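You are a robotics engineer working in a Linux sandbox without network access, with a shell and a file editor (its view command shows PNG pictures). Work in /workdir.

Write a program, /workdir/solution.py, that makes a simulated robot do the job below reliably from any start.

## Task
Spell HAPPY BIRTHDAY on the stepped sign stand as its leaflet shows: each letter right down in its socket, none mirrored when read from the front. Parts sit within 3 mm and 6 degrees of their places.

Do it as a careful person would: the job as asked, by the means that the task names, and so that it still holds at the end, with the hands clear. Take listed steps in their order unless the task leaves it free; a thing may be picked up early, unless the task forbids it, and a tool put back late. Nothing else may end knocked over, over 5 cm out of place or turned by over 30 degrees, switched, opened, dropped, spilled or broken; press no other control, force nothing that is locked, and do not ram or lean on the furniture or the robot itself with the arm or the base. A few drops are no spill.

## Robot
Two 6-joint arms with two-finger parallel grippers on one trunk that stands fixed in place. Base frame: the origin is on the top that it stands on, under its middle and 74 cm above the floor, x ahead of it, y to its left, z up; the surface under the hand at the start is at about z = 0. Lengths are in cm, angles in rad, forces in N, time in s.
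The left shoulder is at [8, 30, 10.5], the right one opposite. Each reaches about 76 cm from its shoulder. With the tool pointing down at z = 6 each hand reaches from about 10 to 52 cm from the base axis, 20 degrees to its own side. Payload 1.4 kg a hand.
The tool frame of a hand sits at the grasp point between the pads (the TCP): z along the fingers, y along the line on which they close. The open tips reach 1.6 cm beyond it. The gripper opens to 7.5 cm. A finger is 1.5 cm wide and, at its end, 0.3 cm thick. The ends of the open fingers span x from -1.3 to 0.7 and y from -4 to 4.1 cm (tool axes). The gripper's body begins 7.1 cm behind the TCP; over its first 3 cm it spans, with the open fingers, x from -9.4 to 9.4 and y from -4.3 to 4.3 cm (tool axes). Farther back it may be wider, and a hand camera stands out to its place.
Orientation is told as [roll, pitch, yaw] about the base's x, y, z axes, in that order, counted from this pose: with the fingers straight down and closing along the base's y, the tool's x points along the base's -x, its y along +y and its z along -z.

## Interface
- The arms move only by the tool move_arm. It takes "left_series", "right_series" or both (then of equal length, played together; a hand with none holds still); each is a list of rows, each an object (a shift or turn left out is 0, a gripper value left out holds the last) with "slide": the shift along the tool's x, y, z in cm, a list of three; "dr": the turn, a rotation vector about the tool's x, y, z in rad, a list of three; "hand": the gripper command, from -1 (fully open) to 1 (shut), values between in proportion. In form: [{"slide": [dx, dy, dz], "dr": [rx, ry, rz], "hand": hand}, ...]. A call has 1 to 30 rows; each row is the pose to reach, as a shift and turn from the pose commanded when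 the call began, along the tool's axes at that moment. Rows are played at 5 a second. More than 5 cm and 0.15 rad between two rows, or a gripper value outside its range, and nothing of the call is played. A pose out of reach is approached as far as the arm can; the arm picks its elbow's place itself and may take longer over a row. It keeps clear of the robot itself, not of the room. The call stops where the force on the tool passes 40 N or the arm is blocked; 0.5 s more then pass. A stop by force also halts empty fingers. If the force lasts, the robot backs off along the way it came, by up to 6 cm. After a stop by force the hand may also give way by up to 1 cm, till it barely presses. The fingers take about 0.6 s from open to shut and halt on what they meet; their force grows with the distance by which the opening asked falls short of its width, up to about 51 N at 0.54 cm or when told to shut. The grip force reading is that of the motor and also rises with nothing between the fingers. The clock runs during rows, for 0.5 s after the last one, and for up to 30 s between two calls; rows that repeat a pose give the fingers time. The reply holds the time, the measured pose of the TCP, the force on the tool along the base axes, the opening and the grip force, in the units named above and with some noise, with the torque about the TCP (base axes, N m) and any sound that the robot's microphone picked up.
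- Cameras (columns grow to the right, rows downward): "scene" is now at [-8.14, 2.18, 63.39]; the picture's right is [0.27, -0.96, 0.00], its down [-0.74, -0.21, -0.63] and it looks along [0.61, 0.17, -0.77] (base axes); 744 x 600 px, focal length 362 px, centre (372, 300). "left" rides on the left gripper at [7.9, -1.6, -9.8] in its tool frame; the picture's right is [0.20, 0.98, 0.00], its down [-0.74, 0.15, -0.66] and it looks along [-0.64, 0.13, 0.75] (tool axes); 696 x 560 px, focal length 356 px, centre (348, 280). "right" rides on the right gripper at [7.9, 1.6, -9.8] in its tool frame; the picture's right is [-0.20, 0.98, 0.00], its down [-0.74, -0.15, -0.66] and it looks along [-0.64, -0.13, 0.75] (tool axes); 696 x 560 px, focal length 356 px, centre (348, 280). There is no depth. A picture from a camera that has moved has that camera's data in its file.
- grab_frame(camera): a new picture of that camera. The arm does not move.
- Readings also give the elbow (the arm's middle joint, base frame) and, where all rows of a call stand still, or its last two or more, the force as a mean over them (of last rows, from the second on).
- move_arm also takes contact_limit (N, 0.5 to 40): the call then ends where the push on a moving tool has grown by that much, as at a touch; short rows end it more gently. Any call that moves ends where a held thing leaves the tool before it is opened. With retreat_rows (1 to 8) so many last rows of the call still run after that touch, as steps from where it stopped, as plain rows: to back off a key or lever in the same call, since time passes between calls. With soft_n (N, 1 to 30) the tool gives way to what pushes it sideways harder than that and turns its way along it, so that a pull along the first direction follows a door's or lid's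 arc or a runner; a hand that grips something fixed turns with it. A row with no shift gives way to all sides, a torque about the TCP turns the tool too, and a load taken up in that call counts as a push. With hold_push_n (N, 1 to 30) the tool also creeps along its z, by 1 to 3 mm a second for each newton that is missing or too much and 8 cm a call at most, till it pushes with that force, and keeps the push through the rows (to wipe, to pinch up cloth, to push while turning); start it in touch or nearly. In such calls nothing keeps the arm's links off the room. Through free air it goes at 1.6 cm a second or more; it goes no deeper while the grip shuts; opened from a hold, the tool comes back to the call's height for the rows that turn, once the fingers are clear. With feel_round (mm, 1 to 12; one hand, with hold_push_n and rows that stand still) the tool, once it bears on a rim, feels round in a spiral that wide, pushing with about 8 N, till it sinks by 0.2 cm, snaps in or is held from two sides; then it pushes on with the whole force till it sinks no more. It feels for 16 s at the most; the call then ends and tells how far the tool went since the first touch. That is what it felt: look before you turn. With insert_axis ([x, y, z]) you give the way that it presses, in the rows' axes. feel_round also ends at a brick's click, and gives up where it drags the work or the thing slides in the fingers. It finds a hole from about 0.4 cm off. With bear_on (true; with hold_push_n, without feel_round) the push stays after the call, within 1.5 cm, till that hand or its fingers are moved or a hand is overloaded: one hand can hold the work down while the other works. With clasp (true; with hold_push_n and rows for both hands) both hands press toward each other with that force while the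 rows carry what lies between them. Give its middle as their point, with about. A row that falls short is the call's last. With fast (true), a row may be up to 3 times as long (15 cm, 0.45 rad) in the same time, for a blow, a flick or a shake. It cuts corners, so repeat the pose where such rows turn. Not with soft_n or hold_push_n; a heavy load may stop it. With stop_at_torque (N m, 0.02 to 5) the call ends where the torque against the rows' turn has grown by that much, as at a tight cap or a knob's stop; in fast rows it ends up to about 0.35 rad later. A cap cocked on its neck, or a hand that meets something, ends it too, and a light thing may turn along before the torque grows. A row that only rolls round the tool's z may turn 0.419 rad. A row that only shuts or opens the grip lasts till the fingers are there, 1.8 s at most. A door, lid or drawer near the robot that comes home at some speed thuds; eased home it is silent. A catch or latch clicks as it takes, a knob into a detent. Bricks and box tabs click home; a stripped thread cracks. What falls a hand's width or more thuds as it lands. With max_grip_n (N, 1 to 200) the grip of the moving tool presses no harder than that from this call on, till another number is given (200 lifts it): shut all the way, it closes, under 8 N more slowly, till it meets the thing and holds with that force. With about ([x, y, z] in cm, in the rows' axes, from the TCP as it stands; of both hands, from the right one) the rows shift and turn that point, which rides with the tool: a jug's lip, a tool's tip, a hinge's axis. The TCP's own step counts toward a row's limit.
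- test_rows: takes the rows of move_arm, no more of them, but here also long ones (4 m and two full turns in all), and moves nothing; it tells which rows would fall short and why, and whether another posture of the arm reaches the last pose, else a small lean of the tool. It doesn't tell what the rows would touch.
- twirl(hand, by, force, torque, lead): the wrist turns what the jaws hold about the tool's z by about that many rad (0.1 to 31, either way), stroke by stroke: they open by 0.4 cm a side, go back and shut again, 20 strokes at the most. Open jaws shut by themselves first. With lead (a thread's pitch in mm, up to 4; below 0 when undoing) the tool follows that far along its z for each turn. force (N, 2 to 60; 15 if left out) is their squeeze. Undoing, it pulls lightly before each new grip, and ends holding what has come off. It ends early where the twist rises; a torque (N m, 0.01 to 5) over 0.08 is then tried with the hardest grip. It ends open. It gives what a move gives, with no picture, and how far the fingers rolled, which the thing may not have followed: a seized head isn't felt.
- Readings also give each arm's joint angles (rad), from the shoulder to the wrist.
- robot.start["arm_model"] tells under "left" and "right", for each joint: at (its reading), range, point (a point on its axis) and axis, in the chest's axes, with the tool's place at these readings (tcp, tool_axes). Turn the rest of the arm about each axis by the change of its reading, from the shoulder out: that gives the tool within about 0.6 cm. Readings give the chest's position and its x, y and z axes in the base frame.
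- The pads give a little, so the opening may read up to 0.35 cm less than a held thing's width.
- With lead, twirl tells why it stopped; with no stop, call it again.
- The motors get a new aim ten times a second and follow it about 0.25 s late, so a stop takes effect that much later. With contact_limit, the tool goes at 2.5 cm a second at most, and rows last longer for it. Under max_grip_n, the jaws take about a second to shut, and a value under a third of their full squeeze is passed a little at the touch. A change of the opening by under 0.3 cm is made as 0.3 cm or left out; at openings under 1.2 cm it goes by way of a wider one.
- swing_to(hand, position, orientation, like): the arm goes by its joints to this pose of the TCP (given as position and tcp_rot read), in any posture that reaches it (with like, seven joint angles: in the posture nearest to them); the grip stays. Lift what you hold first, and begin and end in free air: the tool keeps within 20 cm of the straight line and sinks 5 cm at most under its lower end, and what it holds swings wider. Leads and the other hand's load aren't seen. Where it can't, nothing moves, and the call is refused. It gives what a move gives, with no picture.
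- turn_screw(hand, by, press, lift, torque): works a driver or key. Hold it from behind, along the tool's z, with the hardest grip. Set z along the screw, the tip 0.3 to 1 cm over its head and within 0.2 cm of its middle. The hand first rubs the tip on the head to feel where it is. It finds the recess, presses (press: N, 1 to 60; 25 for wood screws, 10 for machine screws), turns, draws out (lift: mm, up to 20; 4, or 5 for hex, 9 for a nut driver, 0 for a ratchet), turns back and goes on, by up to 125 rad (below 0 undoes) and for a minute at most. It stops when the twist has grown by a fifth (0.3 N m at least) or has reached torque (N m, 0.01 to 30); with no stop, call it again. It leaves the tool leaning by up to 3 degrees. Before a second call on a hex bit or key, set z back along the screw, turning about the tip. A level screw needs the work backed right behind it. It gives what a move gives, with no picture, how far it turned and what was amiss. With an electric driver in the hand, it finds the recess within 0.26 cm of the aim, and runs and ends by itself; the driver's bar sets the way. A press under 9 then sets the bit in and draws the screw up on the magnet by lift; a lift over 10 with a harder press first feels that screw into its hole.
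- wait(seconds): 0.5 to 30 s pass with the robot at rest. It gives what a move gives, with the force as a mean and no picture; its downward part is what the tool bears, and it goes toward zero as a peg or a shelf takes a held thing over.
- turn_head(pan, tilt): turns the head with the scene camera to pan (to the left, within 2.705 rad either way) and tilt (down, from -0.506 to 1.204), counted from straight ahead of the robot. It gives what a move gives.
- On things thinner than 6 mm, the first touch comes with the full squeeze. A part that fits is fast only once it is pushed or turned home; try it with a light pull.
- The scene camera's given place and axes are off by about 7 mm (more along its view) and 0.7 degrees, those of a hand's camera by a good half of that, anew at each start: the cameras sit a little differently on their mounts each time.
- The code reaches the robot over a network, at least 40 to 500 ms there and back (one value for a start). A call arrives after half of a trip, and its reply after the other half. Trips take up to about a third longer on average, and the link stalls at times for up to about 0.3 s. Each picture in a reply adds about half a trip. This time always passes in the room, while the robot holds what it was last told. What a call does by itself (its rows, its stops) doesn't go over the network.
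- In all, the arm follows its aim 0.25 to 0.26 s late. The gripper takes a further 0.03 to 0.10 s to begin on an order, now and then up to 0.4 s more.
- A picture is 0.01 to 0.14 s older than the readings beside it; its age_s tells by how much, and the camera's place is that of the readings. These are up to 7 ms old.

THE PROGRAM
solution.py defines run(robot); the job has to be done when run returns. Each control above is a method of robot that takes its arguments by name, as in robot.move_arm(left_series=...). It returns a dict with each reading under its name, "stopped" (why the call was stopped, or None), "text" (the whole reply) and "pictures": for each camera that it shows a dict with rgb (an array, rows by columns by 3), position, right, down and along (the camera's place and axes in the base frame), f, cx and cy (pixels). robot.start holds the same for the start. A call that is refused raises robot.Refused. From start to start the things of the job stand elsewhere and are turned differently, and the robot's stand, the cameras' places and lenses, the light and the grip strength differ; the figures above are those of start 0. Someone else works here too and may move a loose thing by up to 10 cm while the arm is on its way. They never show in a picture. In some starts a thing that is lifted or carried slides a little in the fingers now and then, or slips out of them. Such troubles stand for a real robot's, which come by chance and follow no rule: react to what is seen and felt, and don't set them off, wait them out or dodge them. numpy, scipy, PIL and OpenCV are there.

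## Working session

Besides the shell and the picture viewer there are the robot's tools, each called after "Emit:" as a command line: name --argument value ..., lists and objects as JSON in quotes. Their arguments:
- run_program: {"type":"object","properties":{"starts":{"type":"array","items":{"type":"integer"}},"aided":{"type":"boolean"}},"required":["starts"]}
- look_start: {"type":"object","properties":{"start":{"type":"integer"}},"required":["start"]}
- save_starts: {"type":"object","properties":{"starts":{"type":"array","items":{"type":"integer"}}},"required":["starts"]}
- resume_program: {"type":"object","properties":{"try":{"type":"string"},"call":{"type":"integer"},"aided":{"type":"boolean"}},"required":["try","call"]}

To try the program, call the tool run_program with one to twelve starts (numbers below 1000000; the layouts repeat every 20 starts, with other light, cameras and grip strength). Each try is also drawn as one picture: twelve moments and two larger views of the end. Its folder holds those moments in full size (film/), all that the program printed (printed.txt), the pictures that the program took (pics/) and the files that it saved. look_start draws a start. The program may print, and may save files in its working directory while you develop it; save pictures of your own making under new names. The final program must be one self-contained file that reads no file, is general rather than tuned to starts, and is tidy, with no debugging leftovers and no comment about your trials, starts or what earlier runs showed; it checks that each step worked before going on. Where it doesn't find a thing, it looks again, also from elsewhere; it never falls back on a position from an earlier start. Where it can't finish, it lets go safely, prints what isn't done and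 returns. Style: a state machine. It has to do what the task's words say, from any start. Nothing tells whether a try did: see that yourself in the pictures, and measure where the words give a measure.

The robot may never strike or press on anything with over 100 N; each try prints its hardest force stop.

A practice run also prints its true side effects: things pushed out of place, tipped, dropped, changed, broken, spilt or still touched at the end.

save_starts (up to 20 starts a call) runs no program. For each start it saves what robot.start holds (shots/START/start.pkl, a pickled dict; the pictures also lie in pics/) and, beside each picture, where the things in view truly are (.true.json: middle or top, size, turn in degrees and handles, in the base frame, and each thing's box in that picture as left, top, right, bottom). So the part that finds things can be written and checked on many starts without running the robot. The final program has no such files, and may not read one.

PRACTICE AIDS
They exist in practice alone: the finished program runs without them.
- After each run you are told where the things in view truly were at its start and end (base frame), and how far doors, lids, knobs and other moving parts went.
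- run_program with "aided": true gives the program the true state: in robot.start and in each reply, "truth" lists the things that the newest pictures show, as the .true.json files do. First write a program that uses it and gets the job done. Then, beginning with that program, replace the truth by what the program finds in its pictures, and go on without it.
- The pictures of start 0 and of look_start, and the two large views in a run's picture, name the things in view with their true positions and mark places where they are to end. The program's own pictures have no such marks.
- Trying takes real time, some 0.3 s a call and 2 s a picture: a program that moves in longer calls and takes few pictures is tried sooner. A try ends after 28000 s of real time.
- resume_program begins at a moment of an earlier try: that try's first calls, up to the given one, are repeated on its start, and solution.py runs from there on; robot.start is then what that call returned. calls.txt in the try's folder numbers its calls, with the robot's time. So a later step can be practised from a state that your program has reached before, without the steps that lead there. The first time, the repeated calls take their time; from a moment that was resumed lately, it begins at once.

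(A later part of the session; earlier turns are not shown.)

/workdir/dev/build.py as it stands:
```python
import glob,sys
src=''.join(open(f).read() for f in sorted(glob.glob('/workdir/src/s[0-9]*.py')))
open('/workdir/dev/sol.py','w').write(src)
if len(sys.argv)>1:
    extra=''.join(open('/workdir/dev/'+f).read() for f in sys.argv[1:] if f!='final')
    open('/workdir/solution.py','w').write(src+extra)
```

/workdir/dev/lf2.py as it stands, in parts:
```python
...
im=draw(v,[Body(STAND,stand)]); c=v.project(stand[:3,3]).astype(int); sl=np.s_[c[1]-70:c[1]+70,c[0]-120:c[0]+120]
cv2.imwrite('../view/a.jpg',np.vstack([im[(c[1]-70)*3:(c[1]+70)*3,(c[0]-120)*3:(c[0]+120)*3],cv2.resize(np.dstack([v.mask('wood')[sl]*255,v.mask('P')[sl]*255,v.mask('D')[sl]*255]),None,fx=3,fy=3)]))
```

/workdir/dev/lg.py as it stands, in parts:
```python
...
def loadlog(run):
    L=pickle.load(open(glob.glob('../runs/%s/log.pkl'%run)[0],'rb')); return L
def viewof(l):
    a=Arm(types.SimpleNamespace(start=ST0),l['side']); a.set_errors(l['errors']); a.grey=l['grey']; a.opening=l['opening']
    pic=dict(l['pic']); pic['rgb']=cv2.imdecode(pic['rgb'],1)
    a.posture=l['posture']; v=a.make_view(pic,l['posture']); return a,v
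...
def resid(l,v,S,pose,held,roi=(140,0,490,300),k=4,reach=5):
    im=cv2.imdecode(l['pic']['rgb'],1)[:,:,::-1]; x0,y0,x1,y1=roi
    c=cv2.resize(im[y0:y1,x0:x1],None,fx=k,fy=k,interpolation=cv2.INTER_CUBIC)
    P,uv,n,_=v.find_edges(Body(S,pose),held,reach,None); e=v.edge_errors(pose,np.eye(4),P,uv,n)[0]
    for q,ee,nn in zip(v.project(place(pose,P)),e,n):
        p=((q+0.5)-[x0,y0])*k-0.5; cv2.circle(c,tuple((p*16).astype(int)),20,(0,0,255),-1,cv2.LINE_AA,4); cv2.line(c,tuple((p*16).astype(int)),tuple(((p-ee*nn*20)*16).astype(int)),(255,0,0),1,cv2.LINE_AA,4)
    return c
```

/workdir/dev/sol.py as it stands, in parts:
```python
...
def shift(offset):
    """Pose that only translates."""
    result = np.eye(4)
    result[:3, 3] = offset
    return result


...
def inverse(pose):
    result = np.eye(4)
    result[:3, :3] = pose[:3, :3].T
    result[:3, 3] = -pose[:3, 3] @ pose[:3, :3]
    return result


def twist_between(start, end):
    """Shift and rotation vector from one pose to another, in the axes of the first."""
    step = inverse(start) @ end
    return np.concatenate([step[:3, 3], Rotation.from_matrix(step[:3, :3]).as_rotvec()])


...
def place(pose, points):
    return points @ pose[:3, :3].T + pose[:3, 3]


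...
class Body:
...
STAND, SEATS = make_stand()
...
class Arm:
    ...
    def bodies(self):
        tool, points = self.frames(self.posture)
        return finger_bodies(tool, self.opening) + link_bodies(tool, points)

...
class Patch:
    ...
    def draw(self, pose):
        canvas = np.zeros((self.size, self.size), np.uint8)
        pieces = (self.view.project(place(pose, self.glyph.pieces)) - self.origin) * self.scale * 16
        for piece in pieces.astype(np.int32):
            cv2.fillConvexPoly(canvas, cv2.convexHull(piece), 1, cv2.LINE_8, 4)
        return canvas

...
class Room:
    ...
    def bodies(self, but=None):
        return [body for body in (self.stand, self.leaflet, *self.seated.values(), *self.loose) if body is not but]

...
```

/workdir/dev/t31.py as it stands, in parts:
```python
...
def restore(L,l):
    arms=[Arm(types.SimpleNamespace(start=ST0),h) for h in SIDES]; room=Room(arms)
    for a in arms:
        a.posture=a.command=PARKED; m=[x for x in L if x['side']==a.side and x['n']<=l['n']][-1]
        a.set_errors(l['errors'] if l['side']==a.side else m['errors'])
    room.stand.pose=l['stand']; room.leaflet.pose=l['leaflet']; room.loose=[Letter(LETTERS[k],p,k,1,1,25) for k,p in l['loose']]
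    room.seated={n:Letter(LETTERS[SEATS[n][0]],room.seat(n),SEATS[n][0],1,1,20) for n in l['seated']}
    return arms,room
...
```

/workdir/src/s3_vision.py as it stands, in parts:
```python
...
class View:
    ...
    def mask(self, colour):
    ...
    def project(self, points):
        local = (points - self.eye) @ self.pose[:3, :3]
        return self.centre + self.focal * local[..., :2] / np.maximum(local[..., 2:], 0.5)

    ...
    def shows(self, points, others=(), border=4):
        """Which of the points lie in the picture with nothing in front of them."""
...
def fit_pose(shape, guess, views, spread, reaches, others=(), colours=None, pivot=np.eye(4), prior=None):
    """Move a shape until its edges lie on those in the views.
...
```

```bash
cd /workdir/dev; cat > t32.py <<'EOF'
import glob,numpy as np,collections
np.set_printoptions(precision=2,suppress=True,linewidth=200)
R=[]
for f in sorted(glob.glob('../runs/018_start*/notes.txt')):
    for l in open(f):
        w=l.split()
        if len(w)>2 and w[1]=='TRIAL':
            v=np.array(w[5:],float); R.append(dict(run=f.split('/')[2],seat=int(w[2]),side=w[3],name=w[4],b=v[:6],f=v[6:12],s=v[12:18],q=v[18:]))
print(len(R),'first ok',np.mean([r['name']=='-' for r in R]))
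for n in ['deep','dither1','dither2','light','rock','tap']:
    for lo,hi in((0.25,0.55),(0.55,0.65),(0.65,0.72),(0.72,2)):
        x=[r['s'][2]<0.25 for r in R if r['name']==n and lo<=r['f'][2]<hi]; print(n,lo,hi,sum(x),len(x),end=' | ')
    print()
# per-episode true centre = mean of seated xy
G=collections.defaultdict(list)
for r in R: G[r['run'],r['seat']].append(r)
rows=[]
for k,g in G.items():
    ok=[r['s'] for r in g if r['s'][2]<0.2]
    if not ok: print(k,'never',[r['f'][:3] for r in g]); continue
    c=np.median(ok,axis=0)
    rows.append(c)
    for r in g: r['c']=c
rows=np.array(rows); print('centre mean',rows.mean(0),'std',rows.std(0))
d=np.array([[*(r['b'][:2]-r['c'][:2]),r['name']=='-',r['f'][2]-r['c'][2],r['s'][2]<0.25] for r in R if 'c' in r])
rr=np.abs(d[:,:2]).max(1)
for lo,hi in((0,.05),(.05,.1),(.1,.15),(.15,.2),(.2,.25),(.25,.3),(.3,1)):
    m=(rr>=lo)&(rr<hi); print(lo,hi,m.sum(),d[m,2].mean().round(2),d[m,4].mean().round(2))
for n in ['deep','dither1','dither2','light','rock','tap']:
    for lo,hi in((0.25,0.6),(0.6,0.7),(0.7,0.76),(0.76,2)):
        x=[r['s'][2]<0.25 for r in R if 'c' in r and r['name']==n and lo<=r['f'][2]-r['c'][2]<hi]; print(n,lo,hi,sum(x),len(x),end=' | ')
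    print()
h=d[d[:,2]==0,3]; print(np.histogram(h,np.arange(0.2,1.1,0.05)))
for k,g in G.items():
    if 'c' in g[0]: print(k,g[0]['side'],g[0]['c'][:3],''.join('o' if r['name']=='-' else 'f' if r['s'][2]<.25 else 'X' for r in g),g[0]['q'])
EOF
python t32.py
```

```text
403 first ok 0.5880893300248139
deep 0.25 0.55 5 5 | deep 0.55 0.65 5 6 | deep 0.65 0.72 2 5 | deep 0.72 2 2 14 | 
dither1 0.25 0.55 3 3 | dither1 0.55 0.65 4 5 | dither1 0.65 0.72 3 4 | dither1 0.72 2 3 15 | 
dither2 0.25 0.55 1 1 | dither2 0.55 0.65 6 7 | dither2 0.65 0.72 4 7 | dither2 0.72 2 4 13 | 
light 0.25 0.55 4 4 | light 0.55 0.65 5 5 | light 0.65 0.72 1 8 | light 0.72 2 1 10 | 
rock 0.25 0.55 4 4 | rock 0.55 0.65 4 4 | rock 0.65 0.72 4 6 | rock 0.72 2 3 13 | 
tap 0.25 0.55 4 5 | tap 0.55 0.65 5 7 | tap 0.65 0.72 2 3 | tap 0.72 2 5 12 | 
centre mean [-0.02  0.01 -0.02  0.    0.    0.  ] std [0.07 0.09 0.07 0.01 0.   0.  ]
0 0.05 32 0.75 0.94
0.05 0.1 71 0.7 0.97
0.1 0.15 114 0.63 0.84
0.15 0.2 92 0.57 0.77
0.2 0.25 53 0.49 0.64
0.25 0.3 29 0.34 0.52
0.3 1 12 0.25 0.5
deep 0.25 0.6 7 7 | deep 0.6 0.7 7 9 | deep 0.7 0.76 0 5 | deep 0.76 2 0 9 | 
dither1 0.25 0.6 6 6 | dither1 0.6 0.7 4 5 | dither1 0.7 0.76 1 9 | dither1 0.76 2 2 7 | 
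dither2 0.25 0.6 3 3 | dither2 0.6 0.7 10 10 | dither2 0.7 0.76 1 9 | dither2 0.76 2 1 6 | 
light 0.25 0.6 7 7 | light 0.6 0.7 2 5 | light 0.7 0.76 2 10 | light 0.76 2 0 5 | 
rock 0.25 0.6 7 7 | rock 0.6 0.7 5 5 | rock 0.7 0.76 1 5 | rock 0.76 2 2 10 | 
tap 0.25 0.6 5 7 | tap 0.6 0.7 5 8 | tap 0.7 0.76 3 8 | tap 0.76 2 3 4 | 
(array([ 0,  2,  0,  0,  0,  1,  6, 28, 21, 21, 40, 35, 10,  1,  1,  0,  0]), array([0.2 , 0.25, 0.3 , 0.35, 0.4 , 0.45, 0.5 , 0.55, 0.6 , 0.65, 0.7 , 0.75, 0.8 , 0.85, 0.9 , 0.95, 1.  , 1.05]))
('018_start120', 0) left [-0.08  0.12 -0.  ] oooooo [ 0.21  0.24  1.67  1.18  1.39 -1.27]
('018_start120', 1) left [-0.05  0.12 -0.06] oooooo [ 0.32  0.29  1.61  1.18  1.39 -1.19]
('018_start120', 2) left [-0.09  0.12 -0.03] oXffoo [ 0.35  0.29  1.61  1.11  1.24 -1.13]
('018_start120', 3) right [ 0.11 -0.04  0.12] XfXfXo [ 0.79  0.82  0.83  1.02  1.06 -0.78]
('018_start120', 4) left [-0.05  0.13 -0.01] fXffff [ 0.54  0.42  1.44  1.08  1.28 -0.94]
('018_start120', 5) left [ 0.03  0.19 -0.14] fffooo [-0.04  0.01  2.12  0.99  1.19 -1.53]
('018_start120', 6) left [-0.   -0.13 -0.04] ofoooo [0.12 0.07 2.04 1.1  1.73 1.76]
('018_start120', 7) left [ 0.03  0.23 -0.11] ooXooo [ 0.5   0.27  1.87  1.13  1.71 -0.99]
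('018_start120', 8) left [-0.02 -0.12 -0.03] ooXooX [ 0.47  0.16  1.93  0.97  1.41 -1.02]
('018_start122', 0) left [ 0.02 -0.03 -0.04] ooooff [0.11 0.54 1.23 1.32 1.76 1.52]
('018_start122', 1) left [ 0.05  0.01 -0.02] ooXooo [ 0.27  0.52  1.26  1.28  1.4  -1.48]
('018_start122', 2) left [-0.04 -0.04 -0.14] fffoof [0.3  0.56 1.19 1.37 1.76 1.71]
('018_start122', 4) left [-0.08 -0.04 -0.04] fooXXX [ 0.48  0.56  1.19  1.2   1.26 -1.24]
('018_start122', 5) left [-0.14  0.07 -0.  ] oXXofX [-0.08  0.36  1.69  1.12  1.25 -1.83]
('018_start122', 6) left [-0.1  -0.08 -0.11] o [0.04 0.32 1.71 1.04 1.77 1.44]
('018_start122', 7) left [-0.09  0.02 -0.  ] oXXXXo [ 0.23  0.3   1.74  1.03  1.42 -1.5 ]
('018_start122', 8) left [-0.02 -0.03 -0.06] ooofXf [0.27 0.33 1.71 1.08 1.75 1.68]
('018_start123', 0) left [ 0.01 -0.01 -0.13] oofXoo [ 0.3   0.33  1.58  1.03  1.11 -1.2 ]
('018_start123', 1) left [0.1  0.02 0.02] ooXXof [ 0.52  0.52  1.26  1.24  1.42 -1.02]
('018_start123', 2) left [-0.13  0.03 -0.03] Xofffo [ 0.54  0.49  1.31  1.09  1.25 -0.99]
('018_start123', 3) right [0.1  0.03 0.11] XXffff [ 0.62  0.68  1.08  1.03  1.03 -0.93]
('018_start123', 4) left [ 0.16 -0.07  0.01] fXfXXf [ 0.65  0.61  1.16  1.01  1.21 -0.83]
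('018_start123', 5) left [-0.2   0.04 -0.03] XoXfoX [ 0.11  0.09  2.06  0.82  0.9  -1.37]
('018_start123', 6) left [-0.02  0.06 -0.12] ooffXo [ 0.46  0.24  1.84  0.96  1.42 -1.08]
('018_start123', 7) left [-0.06  0.02 -0.03] ooXXoo [ 0.55  0.31  1.74  0.98  1.43 -0.99]
('018_start123', 8) left [-0.06  0.05 -0.05] oooffo [ 0.64  0.4   1.61  1.01  1.44 -0.89]
('018_start125', 0) left [-0.03 -0.06  0.01] oooooo [ 0.21  0.15  1.76  1.12  1.38 -1.37]
('018_start125', 1) left [-0.05 -0.07 -0.01] oooooo [ 0.4   0.26  1.65  1.17  1.54 -1.19]
('018_start125', 2) left [ 0.03  0.1  -0.04] oooooo [ 0.43  0.24  1.65  1.1   1.39 -1.16]
('018_start125', 3) right [ 0.04 -0.01  0.03] ffoofX [ 0.86  0.62  1.18  0.7   1.13 -0.54]
('018_start125', 5) left [ 0.01  0.11 -0.04] oooooo [-0.1  -0.04  2.15  1.    1.19 -1.69]
('018_start125', 6) left [-0.1  -0.06 -0.09] ooXooo [ 0.09 -0.01  2.11  1.03  1.73  1.64]
('018_start125', 7) left [ 0.05  0.09 -0.09] oooooo [ 0.37  0.02  2.07  0.95  1.45 -1.21]
('018_start125', 8) left [-0.12 -0.09 -0.12] oXoooo [ 0.47  0.06  2.03  0.91  1.4  -1.11]
('018_start126', 0) left [ 0.06 -0.1  -0.  ] oooXoX [ 0.18  0.6   1.17  1.28  1.11 -1.35]
('018_start126', 1) left [0.   0.09 0.01] XXfofo [ 0.32  0.68  1.01  1.34  1.27 -1.2 ]
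('018_start126', 2) left [-0.    0.08 -0.03] ooofof [ 0.35  0.7   1.02  1.24  1.14 -1.14]
('018_start126', 3) left [-0.05  0.07 -0.02] oooooo [ 0.42  0.78  0.88  1.27  1.15 -1.07]
('018_start126', 4) left [ 0.06 -0.1  -0.  ] Xfffff [ 0.47  0.8   0.85  1.18  1.06 -1.  ]
('018_start126', 6) left [-0.04 -0.12 -0.03] foooof [0.24 0.47 1.52 1.26 1.77 1.84]
('018_start126', 7) left [ 0.03  0.15 -0.03] oofooo [ 0.39  0.51  1.47  1.13  1.43 -1.14]
('018_start126', 8) left [ 0.01 -0.13  0.03] ooooXo [ 0.47  0.57  1.36  1.16  1.44 -1.05]
('018_start128', 0) left [-0.1  -0.11  0.04] oofooo [0.01 0.59 1.17 1.4  1.74 1.48]
('018_start128', 1) left [-0.01  0.18 -0.03] oooXfo [ 0.16  0.57  1.2   1.37  1.39 -1.5 ]
('018_start128', 2) left [-0.03  0.14  0.03] fofXoo [ 0.2   0.55  1.23  1.32  1.22 -1.46]
('018_start128', 3) left [-0.04  0.15 -0.02] ooooXo [ 0.24  0.55  1.26  1.25  1.08 -1.4 ]
('018_start128', 4) left [-0.   -0.14 -0.  ] fooXoo [ 0.38  0.61  1.14  1.29  1.23 -1.27]
('018_start128', 5) left [0.04 0.08 0.18] fXoXoX [-0.23  0.45  1.59  1.14  1.56  1.23]
('018_start128', 6) left [ 0.08 -0.09 -0.15] fooooo [-0.03  0.38  1.66  1.12  1.78  1.45]
('018_start128', 7) left [0.03 0.11 0.01] foXooo [0.06 0.38 1.66 1.14 1.73 1.51]
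('018_start128', 8) left [-0.   -0.1  -0.04] fofooo [0.17 0.4  1.63 1.18 1.74 1.64]
('018_start129', 0) left [ 0.12 -0.07  0.03] foXffX [-0.01  0.56  1.23  1.34  1.92  1.5 ]
('018_start129', 1) left [-0.03 -0.05  0.06] fXoooo [ 0.09  0.53  1.26  1.34  1.4  -1.53]
('018_start129', 2) left [ 0.11 -0.05  0.08] offXoo [0.11 0.56 1.22 1.38 1.73 1.62]
('018_start129', 4) left [0.02 0.02 0.04] oofoof [ 0.26  0.53  1.26  1.27  1.11 -1.36]
('018_start129', 5) left [ 0.07 -0.06  0.02] XooXfo [-0.25  0.41  1.59  1.08  1.74  1.26]
('018_start129', 6) left [-0.1   0.04  0.03] XfoXXX [-0.16  0.38  1.62  1.11  1.75  1.35]
('018_start129', 7) left [ 0.13 -0.03  0.03] XXfofX [-0.05  0.32  1.69  1.1   1.75  1.45]
('018_start129', 8) left [-0.1   0.    0.05] XfXfXX [0.06 0.33 1.69 1.11 1.73 1.57]
('018_start130', 0) left [-0.05  0.04 -0.1 ] oooXff [ 0.3   0.35  1.53  1.16  1.26 -1.17]
('018_start130', 1) left [-0.04 -0.04 -0.2 ] Xofooo [ 0.4   0.38  1.48  1.11  1.26 -1.04]
('018_start130', 2) left [-0.15 -0.05  0.01] oXfooo [ 0.49  0.47  1.36  1.14  1.28 -0.98]
('018_start130', 3) right [-0.02  0.11  0.05] ooooXo [ 0.72  0.68  1.06  1.    1.15 -0.81]
('018_start130', 4) left [-0.02 -0.1  -0.06] oooooo [ 0.64  0.67  1.04  1.22  1.32 -0.83]
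('018_start130', 5) left [-0.15 -0.03 -0.02] XXXXoo [ 0.28  0.14  1.94  1.01  1.42 -1.2 ]
('018_start130', 6) left [-0.03 -0.   -0.14] oooofo [ 0.39  0.2   1.89  1.    1.42 -1.09]
('018_start130', 7) left [-0.13 -0.08  0.05] oooXXo [ 0.5   0.28  1.78  1.03  1.44 -0.99]
('018_start130', 8) left [-0.05 -0.05 -0.04] XoooXX [ 0.59  0.33  1.68  1.02  1.44 -0.9 ]
```

```bash
cd /workdir; sed -n '/^\[59[0-9]\]/p;/^\[6[0-2][0-9]\]/p' runs/018_start122/notes.txt | cut -c1-220; echo; sed -n '/^\[69[5-9]\]/p;/^\[7[0-2][0-9]\]/p' runs/018_start120/notes.txt | cut -c1-200;  echo; sed -n '/^\[34[0-9]\]/p;/^\[3[5-6][0-9]\]/p' runs/018_start125/notes.txt | cut -c1-200
```

```text
[591]   hold 43 67 111 [ 0.262 -0.072  0.021 -0.001 -0.003  0.004] 
[593]   head 347 0.833 0.005
[595]   hold 67 67 111 [ 0.018  0.003  0.012  0.    -0.003  0.002] 
[595]   stand 102 0.931 0.108
[598]   hold 76 76 111 [ 0.018  0.012  0.014  0.002 -0.003  0.   ] 
[598]   stand 93 0.849 0.087
[602] TRIAL 6 left - -0.088 0.028 1.086 -0.001 -0.001 0.001 -0.102 -0.084 -0.112 0.0 -0.002 -0.002 -0.102 -0.084 -0.112 0.0 -0.002 -0.002 0.038 0.323 1.714 1.043 1.769 1.437
[604]   hold 75 75 111 [ 0.008  0.006  0.001  0.002 -0.002 -0.002] 
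[604]   stand 90 0.944 0.046
[610] STOP move_arm stopped in row 24 (left hand): the force on the tool passed its limit at 40 N (the readings are from after the stop); the commanded pose is now the measured one [] []
[610] trouble Halted('stopped in row 24 (left hand): the force on the tool passed its limit at 40 N (the readings are from after the stop); the commanded pose is now the measured one')
[612]   hold 35 35 79 [-0.008  0.006  0.005  0.001  0.    -0.001] 
[612]   stand 99 0.687 0.057
[615]   push (0, 0) [-0.05   0.078] [-0.011 -0.058] 0.536 [2.9 0.3 8.8]
[617]   hold 74 74 111 [ 0.02   0.001  0.011  0.    -0.003 -0.001] 
[617]   stand 96 0.938 0.066
[621]   push (0.25, 0) [0.208 0.042] [0.235 0.048] -0.091 [ 3.2 -0.4  7. ]
[622]   hold 32 32 79 [-0.006  0.002  0.003  0.001  0.     0.   ] 
[622]   stand 98 0.694 0.084
[622]   seen [-0.031  0.038  0.034  0.001  0.    -0.001] [ 3.2 -0.4  7. ]
[626]   stand 71 0.845 0.12
[626]   seat 6 I [0.92, 0.84, 0.92] [-0.11  -0.014  0.152 -0.008  0.027 -0.006]
[626] errand 7 R left 17 7 1.352 0.617
[627]   head 335 0.806 0.006
[629]   stand 271 0.841 0.15

[695]   push (0, 0) [-0.061  0.138] [-0.091  0.275] -0.103 [ 1.  -2.   4.6]
[696]   hold 16 16 58 [-0.014  0.005 -0.009  0.001  0.001 -0.   ] 
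[696]   stand 79 0.823 0.08
[696]   seen [-0.024  0.015 -0.044  0.006 -0.005 -0.004] [ 1.  -2.   4.6]
[700]   stand 217 0.548 0.102
[700]   seat 7 R [0.55, 0.55, 0.49] [-0.019  0.117  0.165  0.028 -0.006 -0.002]
[701]   head 292 0.805 0.024
[705]   stand 264 0.409 0.267
[705] moved in let_go
[708] locate 263 0.822 [ 0.002  0.002  0.031  0.01   0.002 -0.   ]
[708] errand 8 T left 24 8 1.354 0.95
[709]   head 320 0.825 0.001
[712]   stand 172 0.86 0.302
[719]   hold 44 66 109 [ 0.168 -0.04  -0.001  0.005  0.001  0.002] 
[721]   head 29 0.897 0.01
[724]   hold 81 81 109 [ 0.008  0.018 -0.002  0.003  0.    -0.002] 
[724]   stand 106 0.792 0.075
[727]   hold 52 52 88 [-0.005 -0.007 -0.    -0.001  0.001  0.002] 
[727]   stand 68 0.618 0.064

[344] TRIAL 3 right tap -0.012 0.252 1.514 0.007 0.007 -0.001 -0.074 0.014 0.725 0.014 0.023 0.001 0.011 -0.013 0.466 0.013 0.023 -0.004 0.862 0.619 1.157 0.717 1.136 -0.541
[346]   hold 17 87 123 [ 0.039  0.    -0.411  0.     0.006 -0.002] MOVED
[346]   stand 350 0.774 0.36
[349]   push (0, 0) [-0.042  0.008] [-0.062  0.027] 0.039 [ 0.  -1.6  3.8]
[350]   hold 57 57 88 [-0.023 -0.014  0.011 -0.005  0.004 -0.001] 
[350]   stand 342 0.795 0.364
[350]   seen [ 0.071 -0.023  0.105 -0.002  0.006 -0.001] [ 0.  -1.6  3.8]
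[354]   stand 283 0.438 0.545
[354] moved in let_go
[358] locate 418 0.887 [-0.004 -0.003 -0.004  0.009  0.002  0.001]
[358] errand 4 Y left 10 4 0.402 0.986
[359]   head 471 0.887 0.001
[361]   stand 195 0.682 0.16
[361] new D [21.393 34.876  2.445] True 0.79 16.591
[361] pick: changed True (np.float64(2.40971317500916), np.float64(0.02983390585256123))
[361] errand 4 Y left 10 4 0.402 0.986
[362]   head 420 0.864 0.001
[364]   stand 245 0.731 0.1
```

```bash
cd /workdir; ls view | head -80; ls runs/018_start120 runs/018_start120/film; cat dev/t13.py dev/t14.py dev/t31.py dev/off.py dev/t18.py
```

```text
a.jpg
a.png
b.jpg
b.png
l0.jpg
m0.jpg
m1.jpg
m2.jpg
m3.jpg
s1.jpg
z.png
runs/018_start120:
calls.txt
film
film.png
log.pkl
notes.txt
pics
printed.txt
solution.py

runs/018_start120/film:
00_0s.png
01_55s.png
02_126s.png
03_252s.png
04_443s.png
05_560s.png
06_838s.png
07_1051s.png
08_1199s.png
09_1314s.png
10_1417s.png
11_1482s.png
from lg import *
import json
def layout(s):
    T={}
    for f in glob.glob('../shots/%d/pics/*.true.json'%s):
        d=json.load(open(f)); d=d if isinstance(d,list) else d.get('things',d)
        for t in d: T[(t['name'],tuple(t['centre']))]=t
    return list(T.values())
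def setup(s):
    arms=[Arm(types.SimpleNamespace(start=ST0),h) for h in SIDES]; room=Room(arms)
    for a in arms: a.posture=a.command=PARKED
    for t in layout(s):
        if t['name']=='birthday sign stand': room.set_stand(tpose(t)); room.leaflet.pose=room.stand.pose@shift(9.2*Y)
        if t['name'].endswith('sign letter'):
            k=t['name'].split()[1].upper(); room.loose.append(Letter(LETTERS[k],tpose(t),k,1,1,20))
    p=pickle.load(open('../shots/%d/start.pkl'%s,'rb'))['pictures']['scene']; v=View(p,table_colour([p],np.s_[250:500:4,150:600:4]),from_axes([p['right'],p['down'],p['along']],p['position']))
    v.pose=room.stand.pose@inverse(find_stand(v).pose)@v.pose; room.leaflet.pose=find_leaflet([v],room.stand.pose)
    tr=[t for t in layout(s) if t['name']=='birthday sign leaflet']
    if tr: room.leaflet.pose=tpose(tr[0])@shift(-9.65*Y)
    return arms,room
if __name__=='__main__':
  for s in range(20):
    arms,room=setup(s); out=[]
    for n,(kind,seat) in enumerate(SEATS):
        best={}
        for a in arms:
            for hold,c in HOLDS:
                tool=room.seat(n)@hold
                if a.aim(tool,0.06) is None or min(room.clearance(a,a.aim(tool),w)[0] for w in (THICKNESS,2.3))<0.1: continue
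                r=0
                while r<7 and a.aim(shift((r+.5)*Z)@tool,0.04) is not None: r+=.5
                best[a.side[0]]=max(best.get(a.side[0],0),r)
        out.append('/'.join('%s'%best.get(k,'-') for k in 'lr'))
        room.seated[n]=Letter(LETTERS[kind],room.seat(n),kind,1,1,0)
    print(s,room.stand.pose[:2,3],len(room.loose),' '.join(out).replace('.0',''))
from t13 import *
import time
for s in range(20):
    arms,room=setup(s); out=[]; t0=time.time()
    for n,(kind,seat) in enumerate(SEATS):
        if not any(l.kind==kind for l in room.loose): room.seated[n]=Letter(LETTERS[kind],room.seat(n),kind,1,1,0); out.append(kind+'?'); continue
        for k in range(3):
            E=[e for e in (room.plan(l,n) for l in room.loose if l.kind==kind) if e]
            if not E: out.append(kind+'!!!'); break
            e=min(E,key=lambda e:e.cost); e.letter.pose=room.stand.pose@e.target
            if e.seat is None: out.append('~'+e.arm.side[0]); continue
            room.loose.remove(e.letter); room.seated[n]=e.letter; e.letter.range=0; out.append('%s%s%.1f'%(kind,e.arm.side[0],e.cost)); break
    print(s,' '.join(out),round(time.time()-t0))
from t27 import *
def restore(L,l):
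    arms=[Arm(types.SimpleNamespace(start=ST0),h) for h in SIDES]; room=Room(arms)
    for a in arms:
        a.posture=a.command=PARKED; m=[x for x in L if x['side']==a.side and x['n']<=l['n']][-1]
        a.set_errors(l['errors'] if l['side']==a.side else m['errors'])
    room.stand.pose=l['stand']; room.leaflet.pose=l['leaflet']; room.loose=[Letter(LETTERS[k],p,k,1,1,25) for k,p in l['loose']]
    room.seated={n:Letter(LETTERS[SEATS[n][0]],room.seat(n),SEATS[n][0],1,1,20) for n in l['seated']}
    return arms,room
if __name__=='__main__':
  for run in ('017_start109','017_start106'):
    L=loadlog(run); l=L[-1]; arms,room=restore(L,l); arm=arms[l['side']=='right']; kind=l['errand'][0]
    letter=Letter(LETTERS[kind],np.eye(4),kind); g=Grip(l['hold'],1.276,0)
    print(twist_between(l['errand'][2],l['hold']))
    S=list(room.spots(letter,[np.eye(4)],600)); print(len(S))
    print([len(arm.way_up(room.stand.pose@s@g.hold)) for s in S][:60])
    print(room.relay(letter,[(arm,g,0)],[np.eye(4)],least=-0.4))
    print(arm.aim(room.stand.pose@l['errand'][3]@g.hold,-1),len(arm.way_up(room.stand.pose@l['errand'][3]@g.hold)))
  L=loadlog('017_start108'); l=L[-1]; arms,room=restore(L,l)
  for x in room.loose:
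    if x.kind=='P': print(x.pose[:3,3],len(room.deliveries(x,3)),len(room.pickups(x,FACE_GRIPS+FOOT_GRIPS)))
  print(inverse(room.stand.pose)@room.leaflet.pose, [(x.kind,x.pose[:2,3]) for x in room.loose])
import pickle,glob,types,sys
from sol import *
import sol
np.set_printoptions(precision=3,suppress=True,linewidth=200)
def tpose(t): return on_table(*t['centre'][:2],math.radians(t['yaw']))
def load(s):
    L=pickle.load(open('../runs/007_start%d/log.pkl'%s,'rb')); st=pickle.load(open('../shots/%d/start.pkl'%s,'rb'))
    rb=types.SimpleNamespace(start=st); return L,{h:Arm(rb,h) for h in SIDES},st
def draw(view,bodies,others=(),gain=140):
    im=np.clip(view.image[:,:,::-1]*gain,0,255).astype(np.uint8).copy(); k=3
    im=cv2.resize(im,None,fx=k,fy=k,interpolation=cv2.INTER_CUBIC)
    for b in bodies:
        oth=[o for o in others if o is not b]
        for col,rim in b.shape.rims.items():
            P=place(b.pose,rim.edges(place(inverse(b.pose),view.eye))[0]); P=P[view.shows(P,[b,*oth])]
            for q in view.project(P): cv2.circle(im,tuple(((q+0.5)*k*16-8).astype(int)),16,(0,0,255),-1,cv2.LINE_AA,4)
        P,uv,n,_=view.find_edges(b,oth,3,None); e=view.edge_errors(b.pose,np.eye(4),P,uv,n)[0]
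        for q in view.project(place(b.pose,P))[abs(e)<0.9]: cv2.circle(im,tuple(((q+0.5)*k*16-8).astype(int)),18,(0,255,0),-1,cv2.LINE_AA,4)
    return im
def crop(view,im,P,r,size=300):
    c=(view.project(P)+0.5)*3; s=r*view.focal/view.depth(P)*3*2/size
    return cv2.warpAffine(im,np.array([[s,0,c[0]-s*size/2],[0,s,c[1]-s*size/2]]),(size,size),flags=cv2.WARP_INVERSE_MAP|cv2.INTER_AREA)
if __name__=='__main__':
  import time
  out={}
  for s in (3,10,15):
    L,arms,st=load(s); S=[]; t0=time.time()
    p=st['pictures']['scene']; v=View(p,table_colour([p],np.s_[250:500:4,150:600:4]),from_axes([p['right'],p['down'],p['along']],p['position']))
    f=find_stand(v); stand=on_table(*f.pose[:2,3],heading(f.pose)); tr=[t for t in L[-1]['truth'] if 'stand' in t['name']]
    print(s,'scene',f.hits,f.share,stand[:2,3],math.degrees(heading(stand)),time.time()-t0, tr and (tr[0]['centre'],tr[0]['yaw']))
    n=0
    for l in L:
        if l['tag']==('stand',):
            n+=1
            if n%2: continue
            a=arms[l['cam']]; v=a.make_view(l['pic']); f=sight_stand(v,stand)
            if f: S.append(Sighting(a,a.posture,v,f))
    print(len(S),n//2,time.time()-t0,np.round([x.fit.share for x in S],2))
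    stand,mis=calibrate(S,stand); bad=[x for x,m in zip(S,mis) if m>4]; S=[x for x,m in zip(S,mis) if m<=4]; stand,mis=calibrate(S,stand); print(stand[:2,3],math.degrees(heading(stand)),mis.round(1),time.time()-t0)
    for a in arms.values(): print(a.errors[:6]*57,a.errors[6:9],a.errors[9:12]*57,a.errors[12:15],a.errors[15:]*57,find_fingertips([x.view for x in S if x.arm is a]).ravel())
    out[s]=(stand,{h:a.errors for h,a in arms.items()})
  pickle.dump(out,open('cal.pkl','wb'))
from t17 import *
def fixtures(l):
    B=[Body(STAND,l['stand']),Body(LEAFLET,l['leaflet'])]+[Letter(LETTERS[k],p,k) for k,p in l['loose']]
    return B
def tile(l,v,pose,kind,k=3,roi=(260,120,440,380)):
    im=cv2.imdecode(l['pic']['rgb'],1)[:,:,::-1]; x0,y0,x1,y1=roi
    c=cv2.resize(im[y0:y1,x0:x1],None,fx=k,fy=k,interpolation=cv2.INTER_CUBIC)
    m=cv2.resize(v.mask(kind)[y0:y1,x0:x1],None,fx=k,fy=k,interpolation=cv2.INTER_NEAREST)
    cv2.drawContours(c,cv2.findContours(m,cv2.RETR_LIST,cv2.CHAIN_APPROX_NONE)[0],-1,(255,255,0),1)
    b=Body(LETTERS[kind],pose)
    for col,rim in b.shape.rims.items():
        P=place(pose,rim.edges(place(inverse(pose),v.eye))[0]); P=P[v.shows(P,[b])]
        for q in v.project(P): cv2.circle(c,tuple((((q+0.5)-[x0,y0])*k*16-8).astype(int)),20,(0,255,0),-1,cv2.LINE_AA,4)
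    return c
if __name__=='__main__':
  T=[]
  for run,n in (('013_start2',391),('013_start4',230),('013_start2',357)):
    L=loadlog(run); l=[l for l in L if l['n']==n][0]; a,v=viewof(l); kind=l['errand'][0]
    T.append(tile(l,v,a.tool()@inverse(l['hold']),kind,k=3,roi=(270,130,430,380)))
  cv2.imwrite('../view/a.png',np.hstack(T))
```

View /workdir/start0/pics/000_scene.png

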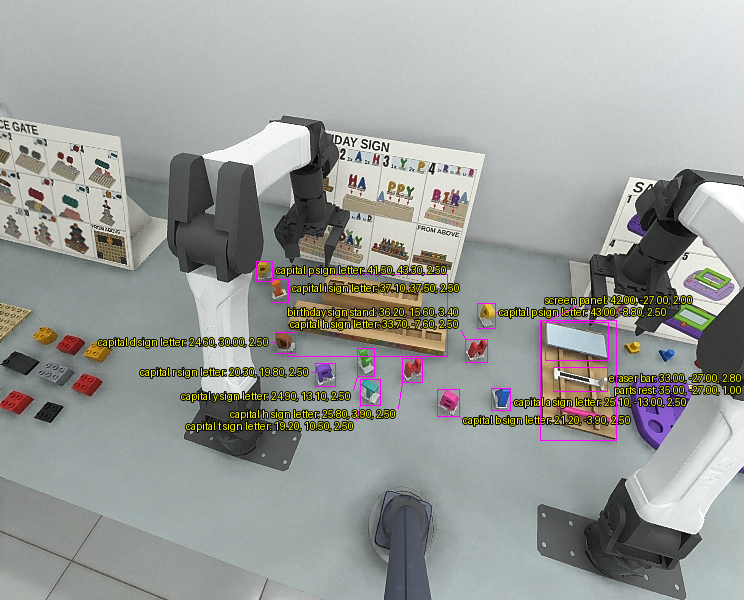

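```bash
cd /workdir/dev; python build.py; cat > t33.py <<'EOF'
from t31 import *
T=[]
for run,n in (('018_start120',705),('018_start125',354)):
    L=loadlog(run); l=[x for x in L if x['n']==n][0]; arms,room=restore(L,l); a,v=viewof(l)
    oth=room.bodies(but=room.stand)
    f=fit_pose(STAND,room.stand.pose,[v],[0.3,0.3,0.3,0.004,0.004,0.01],(8,6,4,4),oth,pivot=SEATS[l['errand'][4]][1])
    pivot=shift(place(inverse(room.stand.pose),v.eye))
    g=fit_pose(STAND,room.stand.pose,[v],np.repeat([0.4,0.015],3),(10,8,6,4,3,3),oth,pivot=pivot)
    print(f.share,f.sought,g.share,g.sought,twist_between(room.stand.pose,g.pose),l['posture'])
    im=draw(v,[Body(STAND,g.pose)],oth); T.append(cv2.resize(im,None,fx=0.42,fy=0.42,interpolation=cv2.INTER_AREA))
cv2.imwrite('../view/a.jpg',np.hstack(T))
EOF
python t33.py
```

```text
0.4090909090909091 264 0.43253968253968256 252 [-0.085 -0.135 -0.251 -0.01   0.001  0.003] [-0.105 -1.093  2.537  0.878  1.25   0.472]
0.4381625441696113 283 0.475 280 [ 0.352  0.32   0.429 -0.004 -0.001  0.002] [ 0.861  0.775  0.61   1.157  1.142 -0.554]
```

View /workdir/view/a.jpg

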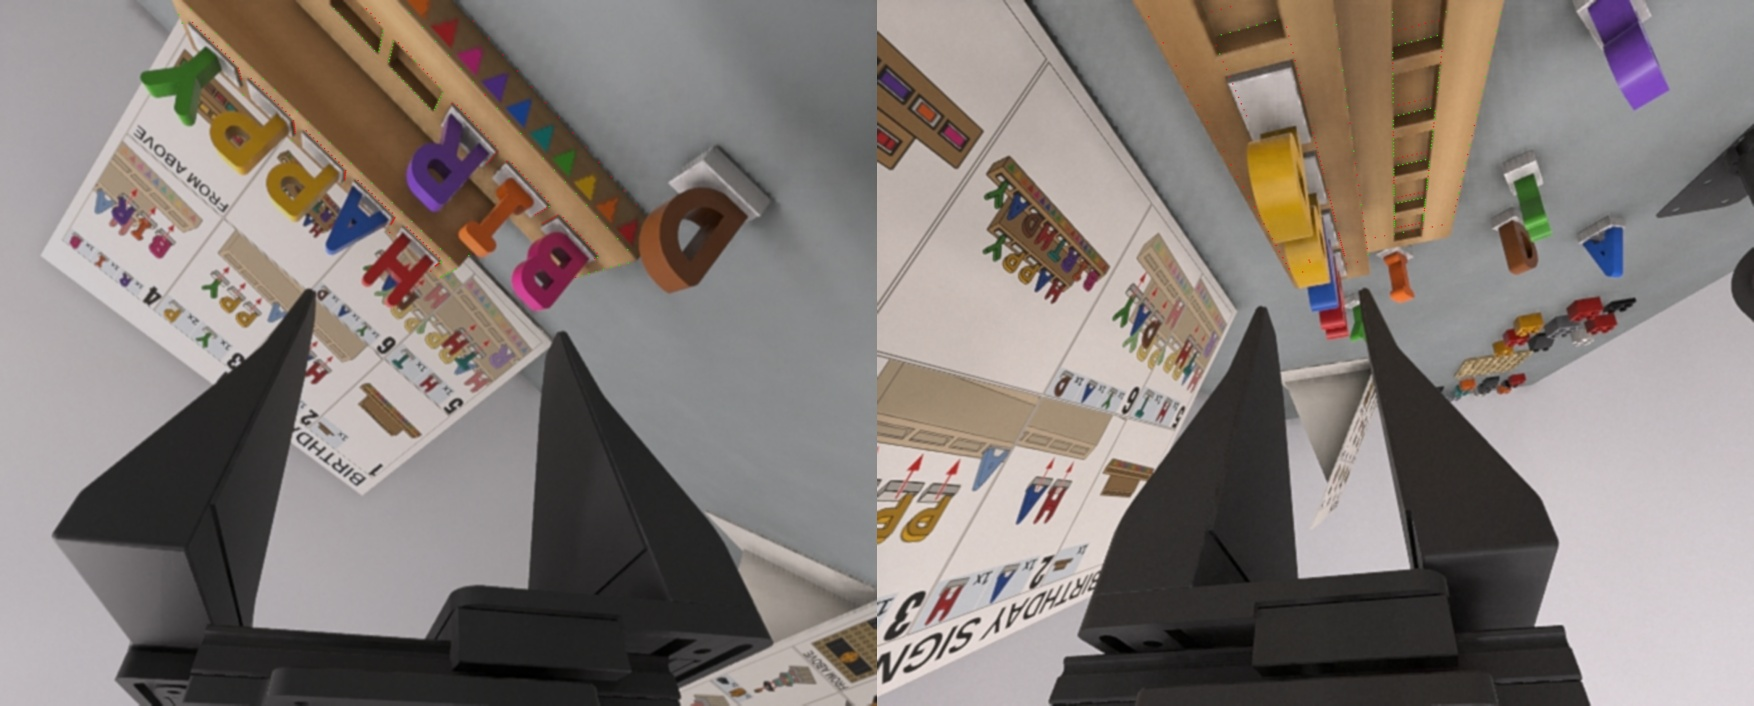

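```bash
cd /workdir/dev; cat > t34.py <<'EOF'
from t31 import *
T=[]
for run,n in (('018_start120',705),('018_start125',354)):
    L=loadlog(run); l=[x for x in L if x['n']==n][0]; arms,room=restore(L,l); a,v=viewof(l)
    oth=room.bodies(but=room.stand)
    pivot=shift(place(inverse(room.stand.pose),v.eye))
    g=fit_pose(STAND,room.stand.pose,[v],np.repeat([0.4,0.015],3),(10,8,6,4,3,3),oth,pivot=pivot)
    im=np.clip(v.image[:,:,::-1]*140,0,255).astype(np.uint8); im[v.mask('wood')>0]//=2
    P=place(g.pose,np.array([[x,y,z] for x in np.arange(-10,10.1,2) for y,z in((-4.7,2.2),(-0.5,2.2),(1.3,6.8),(5.2,6.8))])); P=P[v.shows(P,oth+[room.stand])]; q=v.project(P).round().astype(int)
    print(l['grey'],v.hue[q[:,1],q[:,0]].round(),v.saturation[q[:,1],q[:,0]].round(2))
    c=resid(l,v,STAND,g.pose,oth,roi=(200,0,520,250),k=3,reach=4); T.append(c)
cv2.imwrite('../view/a.jpg',np.hstack(T))
EOF
python t34.py
```

```text
[172. 173. 163.] [] []
[139. 141. 130.] [32. 32. 30. 43. 31. 31. 29. 40. 32. 31. 29. 42. 32. 32. 30. 43. 31. 31. 30. 40. 31. 30. 30. 37. 31. 29. 31. 30. 30.] [0.42 0.44 0.46 0.85 0.43 0.44 0.46 0.69 0.43 0.45 0.45 0.76 0.43 0.45 0.46 0.84 0.43 0.46 0.47 0.69 0.43 0.45 0.48 0.68 0.48 0.51 0.47 0.52 0.53]
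```

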